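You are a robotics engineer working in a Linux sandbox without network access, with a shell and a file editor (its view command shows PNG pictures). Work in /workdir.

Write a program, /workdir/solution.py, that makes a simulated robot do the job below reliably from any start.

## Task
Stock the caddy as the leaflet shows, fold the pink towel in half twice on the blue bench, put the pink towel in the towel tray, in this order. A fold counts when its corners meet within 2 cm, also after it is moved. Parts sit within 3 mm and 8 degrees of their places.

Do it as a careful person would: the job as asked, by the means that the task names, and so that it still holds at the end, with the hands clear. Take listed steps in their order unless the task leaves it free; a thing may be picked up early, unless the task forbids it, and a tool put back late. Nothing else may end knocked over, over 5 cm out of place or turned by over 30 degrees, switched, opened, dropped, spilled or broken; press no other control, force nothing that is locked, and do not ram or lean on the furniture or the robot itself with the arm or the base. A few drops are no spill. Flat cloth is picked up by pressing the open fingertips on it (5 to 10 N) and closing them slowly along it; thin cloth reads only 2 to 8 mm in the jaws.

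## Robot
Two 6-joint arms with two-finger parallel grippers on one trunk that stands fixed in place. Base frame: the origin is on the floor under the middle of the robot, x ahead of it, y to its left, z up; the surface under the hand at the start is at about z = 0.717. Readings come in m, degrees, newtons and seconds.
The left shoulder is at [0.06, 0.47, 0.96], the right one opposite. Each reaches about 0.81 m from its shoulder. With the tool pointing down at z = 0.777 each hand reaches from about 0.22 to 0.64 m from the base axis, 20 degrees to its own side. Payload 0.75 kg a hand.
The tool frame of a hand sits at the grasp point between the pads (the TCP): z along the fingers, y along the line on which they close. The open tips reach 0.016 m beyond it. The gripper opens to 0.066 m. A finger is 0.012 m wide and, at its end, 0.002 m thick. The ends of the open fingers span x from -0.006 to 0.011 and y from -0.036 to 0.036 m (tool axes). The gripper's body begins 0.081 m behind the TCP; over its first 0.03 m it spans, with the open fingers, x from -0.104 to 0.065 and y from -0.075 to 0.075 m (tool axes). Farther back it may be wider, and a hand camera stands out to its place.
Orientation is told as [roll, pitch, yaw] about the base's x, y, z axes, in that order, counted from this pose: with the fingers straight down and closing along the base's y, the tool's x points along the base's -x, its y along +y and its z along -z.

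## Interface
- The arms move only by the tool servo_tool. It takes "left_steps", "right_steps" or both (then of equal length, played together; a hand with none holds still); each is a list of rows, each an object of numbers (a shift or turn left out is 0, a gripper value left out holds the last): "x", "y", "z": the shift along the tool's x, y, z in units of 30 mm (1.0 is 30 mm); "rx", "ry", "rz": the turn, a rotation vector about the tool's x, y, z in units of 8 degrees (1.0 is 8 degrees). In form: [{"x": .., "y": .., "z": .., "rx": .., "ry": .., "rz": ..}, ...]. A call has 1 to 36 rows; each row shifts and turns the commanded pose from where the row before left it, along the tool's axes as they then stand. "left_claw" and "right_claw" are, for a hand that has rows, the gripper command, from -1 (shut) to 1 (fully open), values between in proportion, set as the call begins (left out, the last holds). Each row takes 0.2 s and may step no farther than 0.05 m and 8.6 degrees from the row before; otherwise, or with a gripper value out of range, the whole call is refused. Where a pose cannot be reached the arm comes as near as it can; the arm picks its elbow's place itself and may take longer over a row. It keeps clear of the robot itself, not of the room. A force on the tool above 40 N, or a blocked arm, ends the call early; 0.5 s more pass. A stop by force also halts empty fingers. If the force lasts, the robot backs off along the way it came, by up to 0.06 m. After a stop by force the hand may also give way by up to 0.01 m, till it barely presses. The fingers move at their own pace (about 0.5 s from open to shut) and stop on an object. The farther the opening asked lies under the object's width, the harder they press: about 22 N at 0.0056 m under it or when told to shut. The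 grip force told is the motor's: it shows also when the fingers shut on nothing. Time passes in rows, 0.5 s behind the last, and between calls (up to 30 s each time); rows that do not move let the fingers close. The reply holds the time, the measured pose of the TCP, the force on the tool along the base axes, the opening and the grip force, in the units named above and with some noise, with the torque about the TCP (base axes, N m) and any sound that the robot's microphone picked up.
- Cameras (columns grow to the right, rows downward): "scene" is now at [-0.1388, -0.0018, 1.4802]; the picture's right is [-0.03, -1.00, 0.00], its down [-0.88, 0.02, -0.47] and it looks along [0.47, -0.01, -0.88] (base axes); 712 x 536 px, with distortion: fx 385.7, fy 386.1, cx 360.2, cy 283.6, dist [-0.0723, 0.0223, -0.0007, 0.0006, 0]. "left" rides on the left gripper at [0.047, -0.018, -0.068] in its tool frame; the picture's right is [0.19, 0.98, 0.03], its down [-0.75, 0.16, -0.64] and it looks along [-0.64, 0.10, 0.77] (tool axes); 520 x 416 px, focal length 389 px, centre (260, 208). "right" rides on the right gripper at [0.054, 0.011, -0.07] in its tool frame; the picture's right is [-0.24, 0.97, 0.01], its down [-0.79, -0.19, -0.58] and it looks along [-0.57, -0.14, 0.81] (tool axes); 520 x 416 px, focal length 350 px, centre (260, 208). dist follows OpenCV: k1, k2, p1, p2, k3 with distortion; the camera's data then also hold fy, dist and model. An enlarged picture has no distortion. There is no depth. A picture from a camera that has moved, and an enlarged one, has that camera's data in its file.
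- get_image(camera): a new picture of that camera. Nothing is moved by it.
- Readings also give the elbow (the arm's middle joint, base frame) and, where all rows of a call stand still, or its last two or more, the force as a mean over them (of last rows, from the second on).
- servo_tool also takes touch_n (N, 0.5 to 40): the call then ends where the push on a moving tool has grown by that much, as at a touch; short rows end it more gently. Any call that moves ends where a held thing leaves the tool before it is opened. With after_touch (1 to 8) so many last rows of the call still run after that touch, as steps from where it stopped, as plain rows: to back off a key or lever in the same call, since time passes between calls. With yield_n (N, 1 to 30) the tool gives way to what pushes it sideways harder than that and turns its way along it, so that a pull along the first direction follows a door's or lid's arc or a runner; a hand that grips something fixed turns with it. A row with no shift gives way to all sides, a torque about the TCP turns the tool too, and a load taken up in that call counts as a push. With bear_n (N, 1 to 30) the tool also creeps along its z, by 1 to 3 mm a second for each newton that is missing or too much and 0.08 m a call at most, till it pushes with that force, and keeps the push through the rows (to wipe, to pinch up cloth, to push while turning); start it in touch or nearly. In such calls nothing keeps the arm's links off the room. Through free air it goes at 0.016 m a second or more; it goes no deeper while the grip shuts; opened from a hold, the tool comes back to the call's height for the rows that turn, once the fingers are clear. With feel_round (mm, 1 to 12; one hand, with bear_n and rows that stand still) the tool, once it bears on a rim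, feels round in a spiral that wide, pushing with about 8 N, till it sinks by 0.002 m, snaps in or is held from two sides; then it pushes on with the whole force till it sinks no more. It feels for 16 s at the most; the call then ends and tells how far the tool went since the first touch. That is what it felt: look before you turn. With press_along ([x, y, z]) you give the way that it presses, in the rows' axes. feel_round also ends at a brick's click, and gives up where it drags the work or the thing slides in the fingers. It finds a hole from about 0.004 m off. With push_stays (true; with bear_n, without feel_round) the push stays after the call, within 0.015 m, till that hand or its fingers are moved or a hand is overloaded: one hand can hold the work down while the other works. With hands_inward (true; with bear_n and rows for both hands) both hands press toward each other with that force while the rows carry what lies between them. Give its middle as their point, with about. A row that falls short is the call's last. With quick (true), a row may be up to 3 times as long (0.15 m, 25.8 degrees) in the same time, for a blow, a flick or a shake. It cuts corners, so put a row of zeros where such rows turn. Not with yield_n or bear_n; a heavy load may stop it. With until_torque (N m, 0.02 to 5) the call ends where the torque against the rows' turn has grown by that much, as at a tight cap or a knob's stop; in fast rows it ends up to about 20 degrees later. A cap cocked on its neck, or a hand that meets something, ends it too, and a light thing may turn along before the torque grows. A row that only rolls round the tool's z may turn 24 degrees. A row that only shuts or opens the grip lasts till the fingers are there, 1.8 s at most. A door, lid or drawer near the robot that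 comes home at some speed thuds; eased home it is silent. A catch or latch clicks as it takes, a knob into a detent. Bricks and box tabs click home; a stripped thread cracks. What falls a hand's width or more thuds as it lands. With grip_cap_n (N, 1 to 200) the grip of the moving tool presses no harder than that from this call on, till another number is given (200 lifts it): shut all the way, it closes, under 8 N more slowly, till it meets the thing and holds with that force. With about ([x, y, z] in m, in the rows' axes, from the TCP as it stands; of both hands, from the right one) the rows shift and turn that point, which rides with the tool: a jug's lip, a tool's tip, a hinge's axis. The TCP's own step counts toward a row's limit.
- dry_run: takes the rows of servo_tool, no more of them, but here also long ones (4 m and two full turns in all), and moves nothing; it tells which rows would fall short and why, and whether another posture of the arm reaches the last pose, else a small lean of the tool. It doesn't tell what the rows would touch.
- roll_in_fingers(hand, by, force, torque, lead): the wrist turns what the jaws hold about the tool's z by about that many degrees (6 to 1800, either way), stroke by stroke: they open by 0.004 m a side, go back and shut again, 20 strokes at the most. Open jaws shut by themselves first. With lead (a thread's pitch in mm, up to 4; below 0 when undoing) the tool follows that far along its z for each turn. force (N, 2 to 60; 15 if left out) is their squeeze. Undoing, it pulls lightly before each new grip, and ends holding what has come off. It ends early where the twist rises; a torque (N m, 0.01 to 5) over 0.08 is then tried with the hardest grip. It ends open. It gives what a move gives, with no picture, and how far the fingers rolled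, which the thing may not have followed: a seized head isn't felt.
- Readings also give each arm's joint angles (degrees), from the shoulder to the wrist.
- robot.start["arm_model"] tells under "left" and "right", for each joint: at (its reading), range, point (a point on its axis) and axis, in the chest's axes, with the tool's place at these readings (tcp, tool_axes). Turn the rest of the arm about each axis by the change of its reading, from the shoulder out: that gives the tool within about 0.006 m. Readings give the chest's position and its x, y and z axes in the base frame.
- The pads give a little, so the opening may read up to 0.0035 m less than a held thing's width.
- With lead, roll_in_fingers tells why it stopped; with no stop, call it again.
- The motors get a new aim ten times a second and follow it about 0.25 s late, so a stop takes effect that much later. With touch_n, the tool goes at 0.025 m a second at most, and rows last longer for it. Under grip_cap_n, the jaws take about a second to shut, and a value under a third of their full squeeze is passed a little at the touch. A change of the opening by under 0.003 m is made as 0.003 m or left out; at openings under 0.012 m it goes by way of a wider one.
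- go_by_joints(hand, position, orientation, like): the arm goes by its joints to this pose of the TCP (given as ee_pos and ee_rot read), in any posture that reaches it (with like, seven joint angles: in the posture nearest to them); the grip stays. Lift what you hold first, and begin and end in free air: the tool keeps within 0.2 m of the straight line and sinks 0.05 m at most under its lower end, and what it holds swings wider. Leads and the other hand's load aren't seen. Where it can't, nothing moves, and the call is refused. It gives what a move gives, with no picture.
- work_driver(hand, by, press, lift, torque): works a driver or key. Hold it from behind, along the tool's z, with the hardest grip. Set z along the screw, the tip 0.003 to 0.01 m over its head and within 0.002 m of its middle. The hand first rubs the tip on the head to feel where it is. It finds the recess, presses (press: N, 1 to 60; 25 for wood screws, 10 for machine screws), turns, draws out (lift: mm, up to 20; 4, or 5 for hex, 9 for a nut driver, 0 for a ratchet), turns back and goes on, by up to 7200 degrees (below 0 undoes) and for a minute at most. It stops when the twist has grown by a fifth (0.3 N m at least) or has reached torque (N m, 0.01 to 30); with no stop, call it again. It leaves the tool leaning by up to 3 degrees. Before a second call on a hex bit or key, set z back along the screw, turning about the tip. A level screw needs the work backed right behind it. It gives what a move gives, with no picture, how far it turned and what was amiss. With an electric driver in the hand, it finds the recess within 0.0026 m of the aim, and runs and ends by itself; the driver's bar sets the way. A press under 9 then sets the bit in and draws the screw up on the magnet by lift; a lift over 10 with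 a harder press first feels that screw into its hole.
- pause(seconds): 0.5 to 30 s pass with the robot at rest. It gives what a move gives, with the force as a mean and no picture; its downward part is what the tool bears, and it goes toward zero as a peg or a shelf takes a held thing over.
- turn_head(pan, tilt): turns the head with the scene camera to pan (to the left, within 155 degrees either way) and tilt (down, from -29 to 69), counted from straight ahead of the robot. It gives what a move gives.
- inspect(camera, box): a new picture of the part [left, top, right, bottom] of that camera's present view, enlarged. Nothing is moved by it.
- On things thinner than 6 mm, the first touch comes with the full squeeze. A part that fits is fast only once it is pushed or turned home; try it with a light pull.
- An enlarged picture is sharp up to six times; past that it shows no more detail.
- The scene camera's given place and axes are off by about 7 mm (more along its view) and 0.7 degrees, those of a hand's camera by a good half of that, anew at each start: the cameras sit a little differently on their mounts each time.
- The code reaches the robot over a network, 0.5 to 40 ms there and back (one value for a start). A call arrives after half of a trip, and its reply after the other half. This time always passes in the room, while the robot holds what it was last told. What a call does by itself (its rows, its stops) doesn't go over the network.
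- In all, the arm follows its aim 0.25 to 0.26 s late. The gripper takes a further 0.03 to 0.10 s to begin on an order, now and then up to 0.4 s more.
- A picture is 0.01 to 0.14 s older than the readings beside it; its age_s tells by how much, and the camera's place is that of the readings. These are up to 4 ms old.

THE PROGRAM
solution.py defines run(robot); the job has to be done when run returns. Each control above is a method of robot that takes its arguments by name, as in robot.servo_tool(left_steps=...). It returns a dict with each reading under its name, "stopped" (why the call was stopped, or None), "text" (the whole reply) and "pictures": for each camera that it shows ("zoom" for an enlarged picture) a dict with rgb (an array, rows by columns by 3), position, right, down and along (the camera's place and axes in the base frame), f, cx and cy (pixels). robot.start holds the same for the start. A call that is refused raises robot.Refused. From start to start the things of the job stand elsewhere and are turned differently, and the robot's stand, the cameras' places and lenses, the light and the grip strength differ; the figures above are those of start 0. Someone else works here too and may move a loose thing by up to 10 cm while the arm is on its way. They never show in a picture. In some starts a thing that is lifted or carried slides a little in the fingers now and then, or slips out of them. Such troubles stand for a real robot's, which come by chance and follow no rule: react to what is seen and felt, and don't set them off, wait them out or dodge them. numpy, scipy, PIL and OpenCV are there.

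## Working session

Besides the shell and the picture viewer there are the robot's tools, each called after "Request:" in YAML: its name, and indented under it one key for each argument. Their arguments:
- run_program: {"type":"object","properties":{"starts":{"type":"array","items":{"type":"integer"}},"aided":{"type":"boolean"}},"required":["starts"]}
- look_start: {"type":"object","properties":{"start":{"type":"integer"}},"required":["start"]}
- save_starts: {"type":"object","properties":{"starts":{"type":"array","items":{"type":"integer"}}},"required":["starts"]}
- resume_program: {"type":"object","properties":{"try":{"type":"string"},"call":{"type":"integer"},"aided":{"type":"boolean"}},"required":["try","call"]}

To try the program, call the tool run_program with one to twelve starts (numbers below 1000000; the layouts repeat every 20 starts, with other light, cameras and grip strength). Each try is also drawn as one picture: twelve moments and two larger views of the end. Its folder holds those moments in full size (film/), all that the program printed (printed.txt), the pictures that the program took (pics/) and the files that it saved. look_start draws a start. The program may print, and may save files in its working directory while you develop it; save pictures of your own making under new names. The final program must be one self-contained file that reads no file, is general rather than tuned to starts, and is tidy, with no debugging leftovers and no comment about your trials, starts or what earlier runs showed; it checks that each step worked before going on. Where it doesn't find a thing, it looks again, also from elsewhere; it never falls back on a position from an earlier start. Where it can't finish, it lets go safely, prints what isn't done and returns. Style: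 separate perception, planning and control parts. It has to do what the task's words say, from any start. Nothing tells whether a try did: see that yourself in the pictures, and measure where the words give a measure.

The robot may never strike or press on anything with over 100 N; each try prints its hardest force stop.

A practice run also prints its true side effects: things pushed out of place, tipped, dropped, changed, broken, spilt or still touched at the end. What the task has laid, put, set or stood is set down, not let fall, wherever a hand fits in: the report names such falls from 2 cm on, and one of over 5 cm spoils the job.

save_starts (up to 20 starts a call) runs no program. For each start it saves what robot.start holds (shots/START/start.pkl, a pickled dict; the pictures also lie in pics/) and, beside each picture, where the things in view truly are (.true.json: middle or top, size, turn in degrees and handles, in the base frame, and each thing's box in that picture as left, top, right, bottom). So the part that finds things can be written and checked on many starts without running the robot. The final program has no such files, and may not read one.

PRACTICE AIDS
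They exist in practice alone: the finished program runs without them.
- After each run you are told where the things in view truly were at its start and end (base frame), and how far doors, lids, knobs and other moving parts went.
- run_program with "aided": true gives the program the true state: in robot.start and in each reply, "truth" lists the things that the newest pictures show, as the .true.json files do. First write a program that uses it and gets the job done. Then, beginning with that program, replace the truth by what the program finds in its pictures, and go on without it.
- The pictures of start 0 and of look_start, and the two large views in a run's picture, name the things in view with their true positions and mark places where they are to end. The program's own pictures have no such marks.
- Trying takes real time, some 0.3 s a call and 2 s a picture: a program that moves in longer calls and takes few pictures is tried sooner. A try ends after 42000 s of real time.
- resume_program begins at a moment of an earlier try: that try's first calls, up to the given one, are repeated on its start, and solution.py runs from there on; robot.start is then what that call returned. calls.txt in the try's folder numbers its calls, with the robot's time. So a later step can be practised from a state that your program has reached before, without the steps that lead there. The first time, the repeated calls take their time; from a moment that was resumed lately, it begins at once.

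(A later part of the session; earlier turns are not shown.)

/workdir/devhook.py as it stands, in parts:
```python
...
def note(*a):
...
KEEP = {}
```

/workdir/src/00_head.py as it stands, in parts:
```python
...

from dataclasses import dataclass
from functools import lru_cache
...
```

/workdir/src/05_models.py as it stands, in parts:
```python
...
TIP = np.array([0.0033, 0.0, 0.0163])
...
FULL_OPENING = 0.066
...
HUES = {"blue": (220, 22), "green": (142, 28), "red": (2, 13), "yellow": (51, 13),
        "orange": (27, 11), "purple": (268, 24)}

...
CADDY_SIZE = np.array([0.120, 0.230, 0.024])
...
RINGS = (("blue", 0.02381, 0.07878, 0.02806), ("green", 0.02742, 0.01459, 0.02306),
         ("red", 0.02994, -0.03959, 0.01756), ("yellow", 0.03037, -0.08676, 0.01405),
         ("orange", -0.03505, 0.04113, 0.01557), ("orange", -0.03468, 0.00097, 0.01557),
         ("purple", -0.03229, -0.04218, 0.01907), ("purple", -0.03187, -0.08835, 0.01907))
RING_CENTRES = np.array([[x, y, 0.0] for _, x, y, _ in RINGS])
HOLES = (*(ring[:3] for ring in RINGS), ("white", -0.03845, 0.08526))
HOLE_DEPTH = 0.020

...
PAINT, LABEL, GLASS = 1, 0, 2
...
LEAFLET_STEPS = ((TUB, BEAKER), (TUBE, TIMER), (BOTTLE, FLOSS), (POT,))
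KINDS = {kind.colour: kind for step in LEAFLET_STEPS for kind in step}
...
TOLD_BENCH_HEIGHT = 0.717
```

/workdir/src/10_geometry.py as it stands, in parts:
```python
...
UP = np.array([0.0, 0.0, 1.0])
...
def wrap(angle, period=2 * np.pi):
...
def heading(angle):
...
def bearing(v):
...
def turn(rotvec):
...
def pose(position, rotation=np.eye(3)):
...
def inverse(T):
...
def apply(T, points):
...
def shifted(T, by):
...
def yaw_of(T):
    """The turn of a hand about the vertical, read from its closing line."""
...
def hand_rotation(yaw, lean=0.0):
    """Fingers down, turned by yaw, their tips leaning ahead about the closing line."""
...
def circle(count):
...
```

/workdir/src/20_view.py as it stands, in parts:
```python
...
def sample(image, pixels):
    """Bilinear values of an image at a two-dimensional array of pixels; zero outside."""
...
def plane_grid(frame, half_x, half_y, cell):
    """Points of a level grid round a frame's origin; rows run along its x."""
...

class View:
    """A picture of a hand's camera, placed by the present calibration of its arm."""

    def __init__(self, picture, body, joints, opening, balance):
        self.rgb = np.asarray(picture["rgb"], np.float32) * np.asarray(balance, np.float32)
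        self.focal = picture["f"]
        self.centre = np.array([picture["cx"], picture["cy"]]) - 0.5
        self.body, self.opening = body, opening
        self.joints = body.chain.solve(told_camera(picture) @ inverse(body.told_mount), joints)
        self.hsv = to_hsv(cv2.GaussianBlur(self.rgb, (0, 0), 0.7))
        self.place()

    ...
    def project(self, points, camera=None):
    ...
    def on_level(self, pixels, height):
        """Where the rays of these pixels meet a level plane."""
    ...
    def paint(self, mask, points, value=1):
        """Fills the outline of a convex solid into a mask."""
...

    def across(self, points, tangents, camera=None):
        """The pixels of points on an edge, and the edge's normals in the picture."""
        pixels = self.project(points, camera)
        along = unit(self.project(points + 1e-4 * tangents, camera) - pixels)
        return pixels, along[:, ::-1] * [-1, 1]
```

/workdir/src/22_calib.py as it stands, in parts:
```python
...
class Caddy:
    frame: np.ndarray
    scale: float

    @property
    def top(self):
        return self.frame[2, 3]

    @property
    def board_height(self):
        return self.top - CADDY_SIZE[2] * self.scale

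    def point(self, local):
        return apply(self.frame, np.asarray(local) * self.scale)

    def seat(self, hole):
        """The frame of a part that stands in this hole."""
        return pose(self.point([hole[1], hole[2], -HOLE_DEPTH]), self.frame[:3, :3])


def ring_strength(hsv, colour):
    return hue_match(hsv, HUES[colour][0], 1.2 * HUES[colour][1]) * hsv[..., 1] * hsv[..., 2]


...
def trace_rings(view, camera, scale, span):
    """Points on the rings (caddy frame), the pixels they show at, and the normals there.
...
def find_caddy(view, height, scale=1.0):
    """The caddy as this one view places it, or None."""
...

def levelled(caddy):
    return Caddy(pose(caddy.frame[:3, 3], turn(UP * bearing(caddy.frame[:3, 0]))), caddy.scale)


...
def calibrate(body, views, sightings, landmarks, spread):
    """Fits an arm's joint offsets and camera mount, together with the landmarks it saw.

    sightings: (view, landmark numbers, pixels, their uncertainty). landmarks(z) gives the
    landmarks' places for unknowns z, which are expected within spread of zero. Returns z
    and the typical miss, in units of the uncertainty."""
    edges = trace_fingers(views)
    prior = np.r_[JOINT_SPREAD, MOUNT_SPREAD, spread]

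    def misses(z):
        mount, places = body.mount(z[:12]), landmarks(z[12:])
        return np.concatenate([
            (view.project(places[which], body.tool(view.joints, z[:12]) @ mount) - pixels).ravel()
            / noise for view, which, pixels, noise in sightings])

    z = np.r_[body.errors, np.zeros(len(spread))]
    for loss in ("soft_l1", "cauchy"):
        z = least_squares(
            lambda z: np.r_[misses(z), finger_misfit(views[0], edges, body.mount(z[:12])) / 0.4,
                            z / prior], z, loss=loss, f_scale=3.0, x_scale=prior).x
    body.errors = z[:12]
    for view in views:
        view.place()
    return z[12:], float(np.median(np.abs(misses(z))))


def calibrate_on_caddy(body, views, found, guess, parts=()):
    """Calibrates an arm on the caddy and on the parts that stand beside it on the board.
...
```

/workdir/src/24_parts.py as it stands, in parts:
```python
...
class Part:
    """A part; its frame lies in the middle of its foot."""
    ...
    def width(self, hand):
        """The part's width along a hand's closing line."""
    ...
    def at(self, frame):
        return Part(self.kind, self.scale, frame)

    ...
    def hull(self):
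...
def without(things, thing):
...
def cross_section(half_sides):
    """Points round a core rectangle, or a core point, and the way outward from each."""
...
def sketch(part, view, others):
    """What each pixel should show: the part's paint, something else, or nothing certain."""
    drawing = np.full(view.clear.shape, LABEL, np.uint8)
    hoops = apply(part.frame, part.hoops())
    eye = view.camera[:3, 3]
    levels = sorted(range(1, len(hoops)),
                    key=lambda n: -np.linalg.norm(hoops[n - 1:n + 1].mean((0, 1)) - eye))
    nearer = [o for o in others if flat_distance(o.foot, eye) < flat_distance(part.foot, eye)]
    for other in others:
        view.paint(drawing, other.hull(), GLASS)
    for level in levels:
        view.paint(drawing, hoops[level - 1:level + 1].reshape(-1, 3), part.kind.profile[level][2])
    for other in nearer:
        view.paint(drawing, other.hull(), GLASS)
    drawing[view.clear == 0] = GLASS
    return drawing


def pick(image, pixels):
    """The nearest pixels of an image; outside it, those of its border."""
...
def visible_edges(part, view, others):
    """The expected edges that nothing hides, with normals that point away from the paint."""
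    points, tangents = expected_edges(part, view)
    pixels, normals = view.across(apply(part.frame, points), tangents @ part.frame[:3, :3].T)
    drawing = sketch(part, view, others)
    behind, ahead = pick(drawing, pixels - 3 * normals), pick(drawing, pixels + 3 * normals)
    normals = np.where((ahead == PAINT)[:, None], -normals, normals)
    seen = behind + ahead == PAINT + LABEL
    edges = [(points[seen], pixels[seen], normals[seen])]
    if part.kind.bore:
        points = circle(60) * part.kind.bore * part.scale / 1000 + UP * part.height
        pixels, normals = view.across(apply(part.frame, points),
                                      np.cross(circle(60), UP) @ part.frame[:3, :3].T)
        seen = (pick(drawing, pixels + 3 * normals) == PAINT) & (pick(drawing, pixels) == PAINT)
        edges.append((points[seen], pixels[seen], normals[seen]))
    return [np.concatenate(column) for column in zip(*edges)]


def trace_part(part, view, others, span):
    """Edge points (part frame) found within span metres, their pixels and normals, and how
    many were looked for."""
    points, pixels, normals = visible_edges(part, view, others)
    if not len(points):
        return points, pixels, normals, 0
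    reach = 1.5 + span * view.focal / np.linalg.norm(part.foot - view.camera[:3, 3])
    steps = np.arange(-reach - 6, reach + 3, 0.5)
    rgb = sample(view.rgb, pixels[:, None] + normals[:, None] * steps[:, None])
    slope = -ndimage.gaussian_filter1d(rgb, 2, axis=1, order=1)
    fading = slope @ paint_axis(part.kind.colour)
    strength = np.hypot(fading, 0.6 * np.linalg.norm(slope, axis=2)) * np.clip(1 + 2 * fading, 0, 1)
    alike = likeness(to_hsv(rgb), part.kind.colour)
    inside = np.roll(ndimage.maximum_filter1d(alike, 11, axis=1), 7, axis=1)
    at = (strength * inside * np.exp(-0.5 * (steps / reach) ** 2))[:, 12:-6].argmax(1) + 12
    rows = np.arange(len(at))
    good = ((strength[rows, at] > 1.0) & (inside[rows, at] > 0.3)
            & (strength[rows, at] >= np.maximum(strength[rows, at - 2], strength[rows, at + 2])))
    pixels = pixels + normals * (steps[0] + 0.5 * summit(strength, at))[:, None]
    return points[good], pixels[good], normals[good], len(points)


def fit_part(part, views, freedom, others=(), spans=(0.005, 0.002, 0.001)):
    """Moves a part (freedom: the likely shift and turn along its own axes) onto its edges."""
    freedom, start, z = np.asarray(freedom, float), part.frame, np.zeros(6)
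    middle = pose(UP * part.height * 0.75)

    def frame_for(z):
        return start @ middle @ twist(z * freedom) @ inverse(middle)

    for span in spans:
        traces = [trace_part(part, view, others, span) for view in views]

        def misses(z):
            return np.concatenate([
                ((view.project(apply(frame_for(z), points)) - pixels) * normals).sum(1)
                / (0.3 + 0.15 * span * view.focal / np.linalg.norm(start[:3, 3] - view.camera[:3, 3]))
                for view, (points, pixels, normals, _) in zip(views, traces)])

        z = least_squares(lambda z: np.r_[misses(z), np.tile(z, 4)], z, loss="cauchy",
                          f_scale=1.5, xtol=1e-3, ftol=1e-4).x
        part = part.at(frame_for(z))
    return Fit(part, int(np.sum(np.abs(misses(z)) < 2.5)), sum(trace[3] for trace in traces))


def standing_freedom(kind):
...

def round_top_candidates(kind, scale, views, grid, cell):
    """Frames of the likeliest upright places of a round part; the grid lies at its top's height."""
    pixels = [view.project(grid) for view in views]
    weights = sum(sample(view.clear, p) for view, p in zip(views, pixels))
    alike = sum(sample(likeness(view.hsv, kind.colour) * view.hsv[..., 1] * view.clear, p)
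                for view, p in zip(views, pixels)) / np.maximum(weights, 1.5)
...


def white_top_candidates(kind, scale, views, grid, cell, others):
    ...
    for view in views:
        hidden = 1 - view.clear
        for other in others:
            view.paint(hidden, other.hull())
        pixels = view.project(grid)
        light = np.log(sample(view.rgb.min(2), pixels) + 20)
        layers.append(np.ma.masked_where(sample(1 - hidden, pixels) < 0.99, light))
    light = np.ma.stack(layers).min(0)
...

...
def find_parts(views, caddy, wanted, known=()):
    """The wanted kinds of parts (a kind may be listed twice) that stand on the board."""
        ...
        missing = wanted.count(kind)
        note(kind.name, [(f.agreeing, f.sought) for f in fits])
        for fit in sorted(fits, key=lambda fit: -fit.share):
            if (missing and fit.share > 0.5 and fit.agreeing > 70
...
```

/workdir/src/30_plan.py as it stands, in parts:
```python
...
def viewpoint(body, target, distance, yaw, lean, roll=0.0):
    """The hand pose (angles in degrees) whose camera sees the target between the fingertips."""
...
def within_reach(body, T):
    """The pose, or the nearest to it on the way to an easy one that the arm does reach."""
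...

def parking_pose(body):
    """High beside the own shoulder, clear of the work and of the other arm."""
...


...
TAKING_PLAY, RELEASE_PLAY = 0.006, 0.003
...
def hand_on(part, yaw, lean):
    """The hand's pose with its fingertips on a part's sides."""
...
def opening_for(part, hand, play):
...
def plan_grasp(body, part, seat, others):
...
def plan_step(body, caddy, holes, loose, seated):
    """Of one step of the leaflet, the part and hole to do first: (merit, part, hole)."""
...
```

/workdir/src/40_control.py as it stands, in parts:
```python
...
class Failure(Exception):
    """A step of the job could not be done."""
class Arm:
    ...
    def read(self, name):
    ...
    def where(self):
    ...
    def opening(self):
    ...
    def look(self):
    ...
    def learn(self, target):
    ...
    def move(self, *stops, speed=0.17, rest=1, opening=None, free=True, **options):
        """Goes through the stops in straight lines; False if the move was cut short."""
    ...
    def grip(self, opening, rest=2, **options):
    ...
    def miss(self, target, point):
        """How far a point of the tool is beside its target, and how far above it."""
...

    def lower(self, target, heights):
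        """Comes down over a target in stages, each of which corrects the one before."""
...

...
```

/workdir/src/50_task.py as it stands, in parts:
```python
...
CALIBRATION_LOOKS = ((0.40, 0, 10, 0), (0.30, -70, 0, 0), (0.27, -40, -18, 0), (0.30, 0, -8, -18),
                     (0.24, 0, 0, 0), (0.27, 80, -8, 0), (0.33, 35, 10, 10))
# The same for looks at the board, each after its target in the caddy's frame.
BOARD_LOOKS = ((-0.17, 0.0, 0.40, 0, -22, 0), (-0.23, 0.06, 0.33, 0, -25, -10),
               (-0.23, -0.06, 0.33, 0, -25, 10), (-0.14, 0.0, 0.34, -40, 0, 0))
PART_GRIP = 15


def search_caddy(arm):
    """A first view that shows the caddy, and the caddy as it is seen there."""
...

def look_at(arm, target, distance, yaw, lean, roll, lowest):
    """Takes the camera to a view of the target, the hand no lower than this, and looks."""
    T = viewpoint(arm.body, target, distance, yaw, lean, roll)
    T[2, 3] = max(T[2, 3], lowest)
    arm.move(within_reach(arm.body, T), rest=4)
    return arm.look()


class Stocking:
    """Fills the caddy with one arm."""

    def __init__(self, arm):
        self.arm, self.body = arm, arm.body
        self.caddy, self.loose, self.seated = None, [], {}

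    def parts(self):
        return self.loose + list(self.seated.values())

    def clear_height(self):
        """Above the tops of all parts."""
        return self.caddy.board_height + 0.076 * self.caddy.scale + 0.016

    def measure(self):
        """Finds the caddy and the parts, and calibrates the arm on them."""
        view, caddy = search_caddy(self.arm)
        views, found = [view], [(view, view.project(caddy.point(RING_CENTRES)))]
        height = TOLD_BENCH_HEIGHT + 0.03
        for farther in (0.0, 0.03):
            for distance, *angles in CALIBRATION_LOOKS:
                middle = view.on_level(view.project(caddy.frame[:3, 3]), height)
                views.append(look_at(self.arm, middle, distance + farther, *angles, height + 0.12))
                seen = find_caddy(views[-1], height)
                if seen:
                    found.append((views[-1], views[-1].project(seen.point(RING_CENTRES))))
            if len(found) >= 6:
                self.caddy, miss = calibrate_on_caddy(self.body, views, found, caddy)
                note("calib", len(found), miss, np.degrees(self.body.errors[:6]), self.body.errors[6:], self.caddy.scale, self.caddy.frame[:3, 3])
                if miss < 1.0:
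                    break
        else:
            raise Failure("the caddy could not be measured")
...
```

```bash
cd /workdir && python3 - <<'E'
s=open('src/05_models.py').read()
s=s.replace("HOLE_DEPTH = 0.020","HOLE_DEPTH = 0.016").replace('"purple": (268, 24)}','"purple": (264, 22)}\n# The grey to which a camera\'s picture of the board is balanced.\nBOARD_GREY = np.array([125.0, 128.0, 130.0])')
open('src/05_models.py','w').write(s)

s=open('src/20_view.py').read()
s=s.replace('''        self.rgb = np.asarray(picture["rgb"], np.float32) * np.asarray(balance, np.float32)
''','''        self.rgb = np.asarray(picture["rgb"], np.float32) * np.asarray(balance, np.float32)
''')
s=s.replace('''class View:''','''def softened(misses, scale):
    """Residuals whose squares grow only slowly past the scale, so that outliers count little."""
    return np.sign(misses) * scale * np.sqrt(np.log1p((misses / scale) ** 2))


class View:''')
s=s.replace('''    def across(self''','''    def beside(self, things):
        """One where neither the fingers nor these things are in the way."""
        free = self.clear.copy()
        for thing in things:
            self.paint(free, thing.hull(), 0)
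        return free

    def across(self''')
open('src/20_view.py','w').write(s)

s=open('src/24_parts.py').read()
s=s.replace('''    scale: float
    frame: np.ndarray

    @property
    def foot''','''    scale: float
    frame: np.ndarray
    seated: bool = False

    @property
    def foot''')
s=s.replace("        return Part(self.kind, self.scale, frame)","        return replace(self, frame=frame)")
s=s.replace('''    strength = np.hypot(fading, 0.6 * np.linalg.norm(slope, axis=2)) * np.clip(1 + 2 * fading, 0, 1)
''','''    change = np.linalg.norm(slope, axis=2) + 1e-6
    strength = np.hypot(fading, 0.6 * change) * np.clip(0.3 + 5 * fading / change, 0, 1)
''')
s=s.replace('''        z = least_squares(lambda z: np.r_[misses(z), np.tile(z, 4)], z, loss="cauchy",
                          f_scale=1.5, xtol=1e-3, ftol=1e-4).x''','''        z = least_squares(lambda z: np.r_[softened(misses(z), 1.5), 3 * z], z, xtol=1e-3, ftol=1e-4).x''')
s=s.replace('''    for level in levels:
''','''    if part.seated:
        core, outward = cross_section(part.kind.core)
        ring = (core + (part.kind.radius + 6) * outward) / 1000 + UP * HOLE_DEPTH
        view.paint(drawing, apply(part.frame, ring * part.scale), GLASS)
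    for level in levels:
''')
s=s.replace("    seen = behind + ahead == PAINT + LABEL\n","    seen = (behind + ahead == PAINT + LABEL) & (points[:, 2] >= part.seated * HOLE_DEPTH * part.scale)\n")
s=s.replace('''        hidden = 1 - view.clear
        for other in others:
            view.paint(hidden, other.hull())
''','').replace("sample(1 - hidden, pixels) < 0.99","sample(view.beside(others), pixels) < 0.99")
s=s.replace("        note(kind.name, [(f.agreeing, f.sought) for f in fits])\n","        note('  cand', kind.name, [(f.agreeing, f.sought) for f in fits])\n")
s=s.replace('''def round_top_candidates''','''def fit_held_part(held, view, others):
    """Where a part sits in the fingers now (tool frame); it may have slid or swung in them."""
    freedom = [0.004, 0.004, 0.004, 0.06, 0.06, 0.05 * any(held.kind.core)]
    fits = []
    for ahead, down, swing in product((0, 0.006, -0.006), (0, 0.008), (0, 0.2, -0.2)):
        slid = pose(TIP + [ahead, 0, down], turn([0, swing, 0])) @ pose(-TIP)
        fits.append(fit_part(held.at(view.tool @ slid @ held.frame), [view], freedom, others,
                             (0.004, 0.002, 0.001, 0.001)))
        if fits[-1].share > 0.6:
            break
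    best = max(fits, key=lambda fit: fit.share + 0.05 * (fit is fits[0]))
    return replace(best, part=held.at(inverse(view.tool) @ best.part.frame))


def track_caddy(view, caddy, seated, others):
    """The caddy, moved a little onto the rings in this view; None if it is no longer there."""
    free = cv2.erode(view.beside([*seated, *others]), np.ones((15, 15), np.uint8))
    rings = np.array([[x, y, 0] + radius * circle(40) for _, x, y, radius in RINGS])
    sought = np.sum(sample(free, view.project(caddy.point(rings))) > 0.99)
    points, pixels, normals = trace_rings(view, inverse(caddy.frame) @ view.camera, caddy.scale, 4)
    seen = pick(free, pixels) > 0

    def frame_for(z):
        return caddy.frame @ pose([0.002 * z[0], 0.002 * z[1], 0], turn(UP * 0.003 * z[2]))

    def misses(z):
        return ((view.project(apply(frame_for(z), points)) - pixels) * normals).sum(1)[seen]

    z = least_squares(lambda z: np.r_[softened(misses(z), 1.5), 4 * z], np.zeros(3)).x
    on_rings = np.sum(np.abs(misses(z)) < 2)
    fits = [fit_part(part, [view], [0.002, 0.002, 0, 0, 0, 0], [*without(seated, part), *others], (0.002,))
            for part in seated]
    agreeing, sought = on_rings + sum(f.agreeing for f in fits), sought + sum(f.sought for f in fits)
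    note("caddy", on_rings, agreeing, sought, z * [2, 2, .17])
    if agreeing < 0.35 * (sought - 20):
        return None
    return Caddy(frame_for(z), caddy.scale) if on_rings >= 30 else caddy


def round_top_candidates''')
open('src/24_parts.py','w').write(s)
s=open('src/00_head.py').read().replace("import dataclass","import dataclass, replace")
open('src/00_head.py','w').write(s)

s=open('src/22_calib.py').read()
s=s.replace('''def levelled(''','''def board_balance(view, caddy):
    """The gains for red, green and blue that make the board before the caddy grey."""
    pixels = view.project(caddy.point(plane_grid(pose([-0.15, 0, -CADDY_SIZE[2]]), 0.08, 0.09, 0.005)))
    bare = sample(view.clear * (view.hsv[..., 1] < 0.3), pixels) > 0.99
    return BOARD_GREY / np.median(sample(view.rgb, pixels)[bare], 0) if bare.sum() > 50 else 1.0


def levelled(''')
s=s.replace('''    return z[12:], float(np.median(np.abs(misses(z))))''','''    return z[12:], float(np.percentile(np.abs(misses(z)), 85))''')
s=s.replace("and the typical miss, in","and a miss that few exceed, in")
open('src/22_calib.py','w').write(s)

s=open('src/50_task.py').read()
s=s.replace(s[s.index("BOARD_LOOKS ="):s.index("PART_GRIP =")],'''BOARD_LOOKS = ((-0.17, 0.0, 0.40, 0, -22, 0), (-0.22, 0.06, 0.33, 0, -25, 6),
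               (-0.22, -0.06, 0.33, 0, -25, -6), (-0.14, 0.0, 0.34, -40, 0, 0))
''')
s=s[:s.index("def search_caddy")]+'''def look_at(arm, target, distance, yaw, lean, roll, lowest):
    """Takes the camera to a view of the target, the hand no lower than this, and looks."""
    T = viewpoint(arm.body, target, distance, yaw, lean, roll)
    T[2, 3] = max(T[2, 3], lowest)
    arm.move(within_reach(arm.body, T), rest=4)
    return arm.look()


def search_caddy(arm, view, height, scale=1.0):
    """A view that shows the caddy, this one or another, and the caddy as it is seen there."""
    lookouts = [pose([0.33, y, height + 0.3], hand_rotation(0.0, np.radians(lean)))
                for lean in (-5, -25) for y in (0.32, 0.2, 0.44, 0.0)]
    while True:
        caddy = find_caddy(view, height, scale)
        if caddy:
            return view, caddy
        if not lookouts:
            raise Failure("the caddy was not found")
        arm.move(within_reach(arm.body, lookouts.pop(0)), rest=4)
        view = arm.look()


class Stocking:
    """Fills the caddy with one arm."""

    def __init__(self, arm):
        self.arm, self.body = arm, arm.body
        self.caddy, self.loose, self.filled = None, [], []

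    def seated(self):
        return [self.caddy.part_in(hole) for hole in self.filled]

    def parts(self):
        return self.loose + self.seated()

    def clear_height(self):
        """Above the tops of all parts."""
        return self.caddy.board_height + 0.080 * self.caddy.scale + 0.014

    def measure(self):
        """Finds the caddy and the parts, and calibrates the arm on them."""
        arm, height = self.arm, TOLD_BENCH_HEIGHT + 0.03
        for farther in (0.0, 0.03, -0.02):
            view, caddy = search_caddy(arm, arm.look(), height)
            arm.balance = arm.balance * board_balance(view, caddy)
            middle = view.on_level(view.project(caddy.frame[:3, 3]), height)
            views = [look_at(arm, middle, distance + farther, *angles, height + 0.12)
                     for distance, *angles in CALIBRATION_LOOKS]
            found = [(v, v.project(seen.point(RING_CENTRES)))
                     for v in (view, *views) if (seen := find_caddy(v, height))]
            if len(found) < 6:
                continue
            self.caddy, miss = calibrate_on_caddy(self.body, views, found, caddy)
            note("calib", len(found), miss, np.degrees(self.body.errors[:6]), self.body.errors[6:] * 1e3, self.caddy.scale, self.caddy.frame[:3, 3] * 1e3)
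            if miss < 2.0:
                board_views = self.survey()
                self.caddy, miss = calibrate_on_caddy(self.body, views + board_views, found,
                                                      self.caddy, self.loose)
                note("calib", len(found), miss, np.degrees(self.body.errors[:6]), self.body.errors[6:] * 1e3, self.caddy.scale, self.caddy.frame[:3, 3] * 1e3)
                KEEP['left'] = self.body.errors; KEEP['caddy'] = (self.caddy.frame, self.caddy.scale); KEEP['left_balance'] = arm.balance
                return self.read_board(board_views)
            self.body.errors = np.zeros(12)
        raise Failure("the caddy could not be measured")

    def find_caddy_again(self):
        """After somebody has moved it."""
        caddy = self.caddy
        for distance in (0.42, 0.28):
            view = look_at(self.arm, caddy.point([0.03, 0, 0]), distance, 0, -10, 0,
                           self.clear_height() + 0.09)
            view, seen = search_caddy(self.arm, view, caddy.top, caddy.scale)
            middle = view.on_level(view.project(seen.frame[:3, 3]), caddy.top)
            caddy = levelled(Caddy(pose(middle, seen.frame[:3, :3]), caddy.scale))
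        self.caddy = caddy

    def survey(self):
        yaw = np.degrees(bearing(self.caddy.frame[:3, 0]))
        views = [look_at(self.arm, apply(self.caddy.frame, [x, y, 0]), distance, yaw + turned, *tilt,
                         self.clear_height() + 0.04)
                 for x, y, distance, turned, *tilt in BOARD_LOOKS]
        self.read_board(views)
        return views

    def read_board(self, views):
        wanted = [KINDS[hole[0]] for hole in HOLES if hole not in self.filled]
        self.loose = find_parts(views, self.caddy, wanted, self.seated())

    def over(self, T, below=0.0):
        """The pose lifted clear of the parts' tops; what is held hangs this far below the tips."""
        return shifted(T, UP * max(0.0, self.clear_height() + below - apply(T, TIP)[2]))

    def run(self):
        self.measure()
        for step in LEAFLET_STEPS:
            setbacks = 0
            while holes := [h for h in HOLES if KINDS[h[0]] in step and h not in self.filled]:
                try:
                    self.transfer(*plan_step(self.body, self.caddy, holes, self.loose, self.seated())[1:])
                except Failure as failure:
                    note("FAIL", failure)
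                    self.arm.grip(self.arm.opening() + 0.008)
                    self.arm.move(self.over(self.arm.where()), speed=0.08)
                    self.arm.grip(FULL_OPENING)
                    setbacks += 1
                    if setbacks > 3:
                        raise
                    self.survey()

    def transfer(self, part, hole):
        if part is None:
            raise Failure("a part was not found")
        self.loose.remove(part)
        part, grasp = self.approach(part, hole)
        held = self.take(part, grasp)
        held = self.carry(held, grasp, hole)
        held = self.enter(held, grasp, hole)
        self.set_down(held, grasp, hole)
        self.check_seat(hole)
        self.filled.append(hole)

    def approach(self, part, hole):
        """Looks at the part from close by, and plans the grasp on what is seen."""
        grasp = plan_grasp(self.body, part, self.caddy.seat(hole), self.parts())
        hover = self.over(drawn_back(hand_on(part, grasp.take_yaw, grasp.lean)))
        self.arm.move(hover, rest=3, opening=FULL_OPENING)
        fit = fit_part(part, [self.arm.look()], standing_freedom(part.kind), self.parts())
        note(part.kind.name, np.degrees([grasp.take_yaw, grasp.set_yaw, grasp.lean]).round(), "hover", fit.agreeing, fit.sought, (fit.part.foot - part.foot) * 1e3)
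        if fit.share < 0.4:
            raise Failure(f"the {part.kind.name} is not where it was")
        return fit.part, plan_grasp(self.body, fit.part, self.caddy.seat(hole), self.parts())

    def take(self, part, grasp):
        arm, hand = self.arm, hand_on(part, grasp.take_yaw, grasp.lean)
        arm.move(self.over(hand), opening=opening_for(part, hand, TAKING_PLAY))
        over = part.foot[2] + part.height + 0.005 - apply(hand, TIP)[2]
        arm.lower(hand, (over + 0.012, over, 0.007, 0.0))
        note("at grasp", np.array(arm.miss(hand, TIP)) * 1e3)
        arm.grip(0.0, rest=4, grip_cap_n=PART_GRIP)
        return self.see_in_hand(part.at(inverse(arm.where()) @ part.frame), arm.look())

    def check_hold(self, held):
        if not -0.005 < self.arm.opening() - held.width(np.eye(4)) < 0.003:
            raise Failure(f"the {held.kind.name} is not in the hand")

    def see_in_hand(self, held, view):
        self.check_hold(held)
        fit = fit_held_part(held, view, self.parts())
        new = fit.part
        note("in hand", fit.agreeing, fit.sought, "heart", (new.heart - held.heart) * 1e3, "foot", (new.foot - held.foot) * 1e3, "tilt", np.degrees((view.tool @ new.frame)[:2, 2]))
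        return fit.part if fit.share > 0.3 else held

    def hand_for(self, held, grasp, hole):
        """The hand's pose with the held part seated in its hole."""
        seat = self.caddy.seat(hole)
        turned = grasp.set_yaw - yaw_of(seat @ inverse(held.frame))
        if any(held.kind.core):
            turned -= wrap(turned, np.pi)
        return seat @ pose(np.zeros(3), turn(UP * turned)) @ inverse(held.frame)

    def carry(self, held, grasp, hole):
        arm, below = self.arm, np.linalg.norm(held.foot - TIP)
        arm.move(self.over(arm.where(), below), speed=0.06, rest=0)
        for _ in range(3):
            self.check_hold(held)
            arm.move(self.over(drawn_back(self.hand_for(held, grasp, hole)), below), rest=3)
            view = arm.look()
            held = self.see_in_hand(held, view)
            caddy = track_caddy(view, self.caddy, self.seated(),
                                [held.at(view.tool @ held.frame), *self.loose])
            if caddy:
                self.caddy = caddy
                arm.move(self.over(self.hand_for(held, grasp, hole), below))
                return held
            self.find_caddy_again()
        raise Failure("the caddy is not where it was seen")

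    def enter(self, held, grasp, hole):
        """Brings the part's foot into the mouth of its hole; on the rim, lifts and tries again."""
        arm, depth = self.arm, HOLE_DEPTH * self.caddy.scale
        arm.lower(self.hand_for(held, grasp, hole), depth + np.array([0.035, 0.016]))
        for aside in ENTRY_TRIES:
            held = self.see_in_hand(held, arm.look())
            rim = shifted(self.hand_for(held, grasp, hole), aside + UP * depth)
            arm.lower(rim, (0.004,))
            for _ in range(3):
                self.check_hold(held)
                short = arm.press(shifted(rim, -0.007 * UP), held.foot)
                note("entering", (apply(arm.where(), held.foot) - apply(rim, held.foot)) * 1e3, arm.read("force"))
                if short < 0.003:
                    break
            held = self.see_in_hand(held, arm.look())
            if apply(arm.where(), held.foot)[2] < self.caddy.top - 0.004:
                return held
            arm.move(shifted(arm.where(), 0.014 * UP), speed=0.05)
        raise Failure(f"the {held.kind.name} does not go into its hole")

    def set_down(self, held, grasp, hole):
        arm, home = self.arm, self.hand_for(held, grasp, hole)
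        for _ in range(4):
            short = arm.press(shifted(home, -0.002 * UP), held.foot)
            note("home", (apply(arm.where(), held.foot) - apply(home, held.foot)) * 1e3, arm.read("force"))
            if short < 0.004:
                break
        arm.grip(opening_for(held, np.eye(4), RELEASE_PLAY), rest=3)
        arm.move(shifted(home, UP * 0.012), speed=0.04)
        arm.move(self.over(home), speed=0.08)

    def check_seat(self, hole):
        self.arm.move(drawn_back(self.arm.where()), rest=4, opening=FULL_OPENING)
        part = self.caddy.part_in(hole)
        fit = fit_part(part, [self.arm.look()], [0.004, 0.004, 0.003, 0, 0, 0], self.parts())
        note("seated", fit.agreeing, fit.sought, (fit.part.foot - part.foot) * 1e3)


'''
s=s.replace("PART_GRIP = 15\n","PART_GRIP = 18\n# Where a part is tried, relative to the middle of its hole.\nENTRY_TRIES = (*np.zeros((3, 3)), *(0.0018 * circle(4)), *(0.003 * circle(6)))\n")
open('src/50_task.py','w').write(s)

s=open('src/22_calib.py').read()
s=s.replace('''

def ring_strength''','''
    def part_in(self, hole):
        return Part(KINDS[hole[0]], self.scale, self.seat(hole), seated=True)


def ring_strength''',1)
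open('src/22_calib.py','w').write(s)
s=open('src/30_plan.py').read()
s=s.replace('''def parking_pose''','''def drawn_back(T):
    """A pose from which the camera has in view what lies under the fingers at this one."""
    return shifted(T, -0.035 * heading(yaw_of(T)))


def parking_pose''')
open('src/30_plan.py','w').write(s)
s=open('src/40_control.py').read()
s=s.replace('''    def lower(''','''    def press(self, target, point):
        """Goes gently down to a target that may be blocked; how far above it the hand stays."""
        self.move(target, speed=0.03, free=False)
        short = self.miss(target, point)[1]
        self.learn(shifted(target, UP * short))
        return short

    def lower(''')
open('src/40_control.py','w').write(s)
E
./build.sh ex2.py && echo ok
```

```text
ok
```

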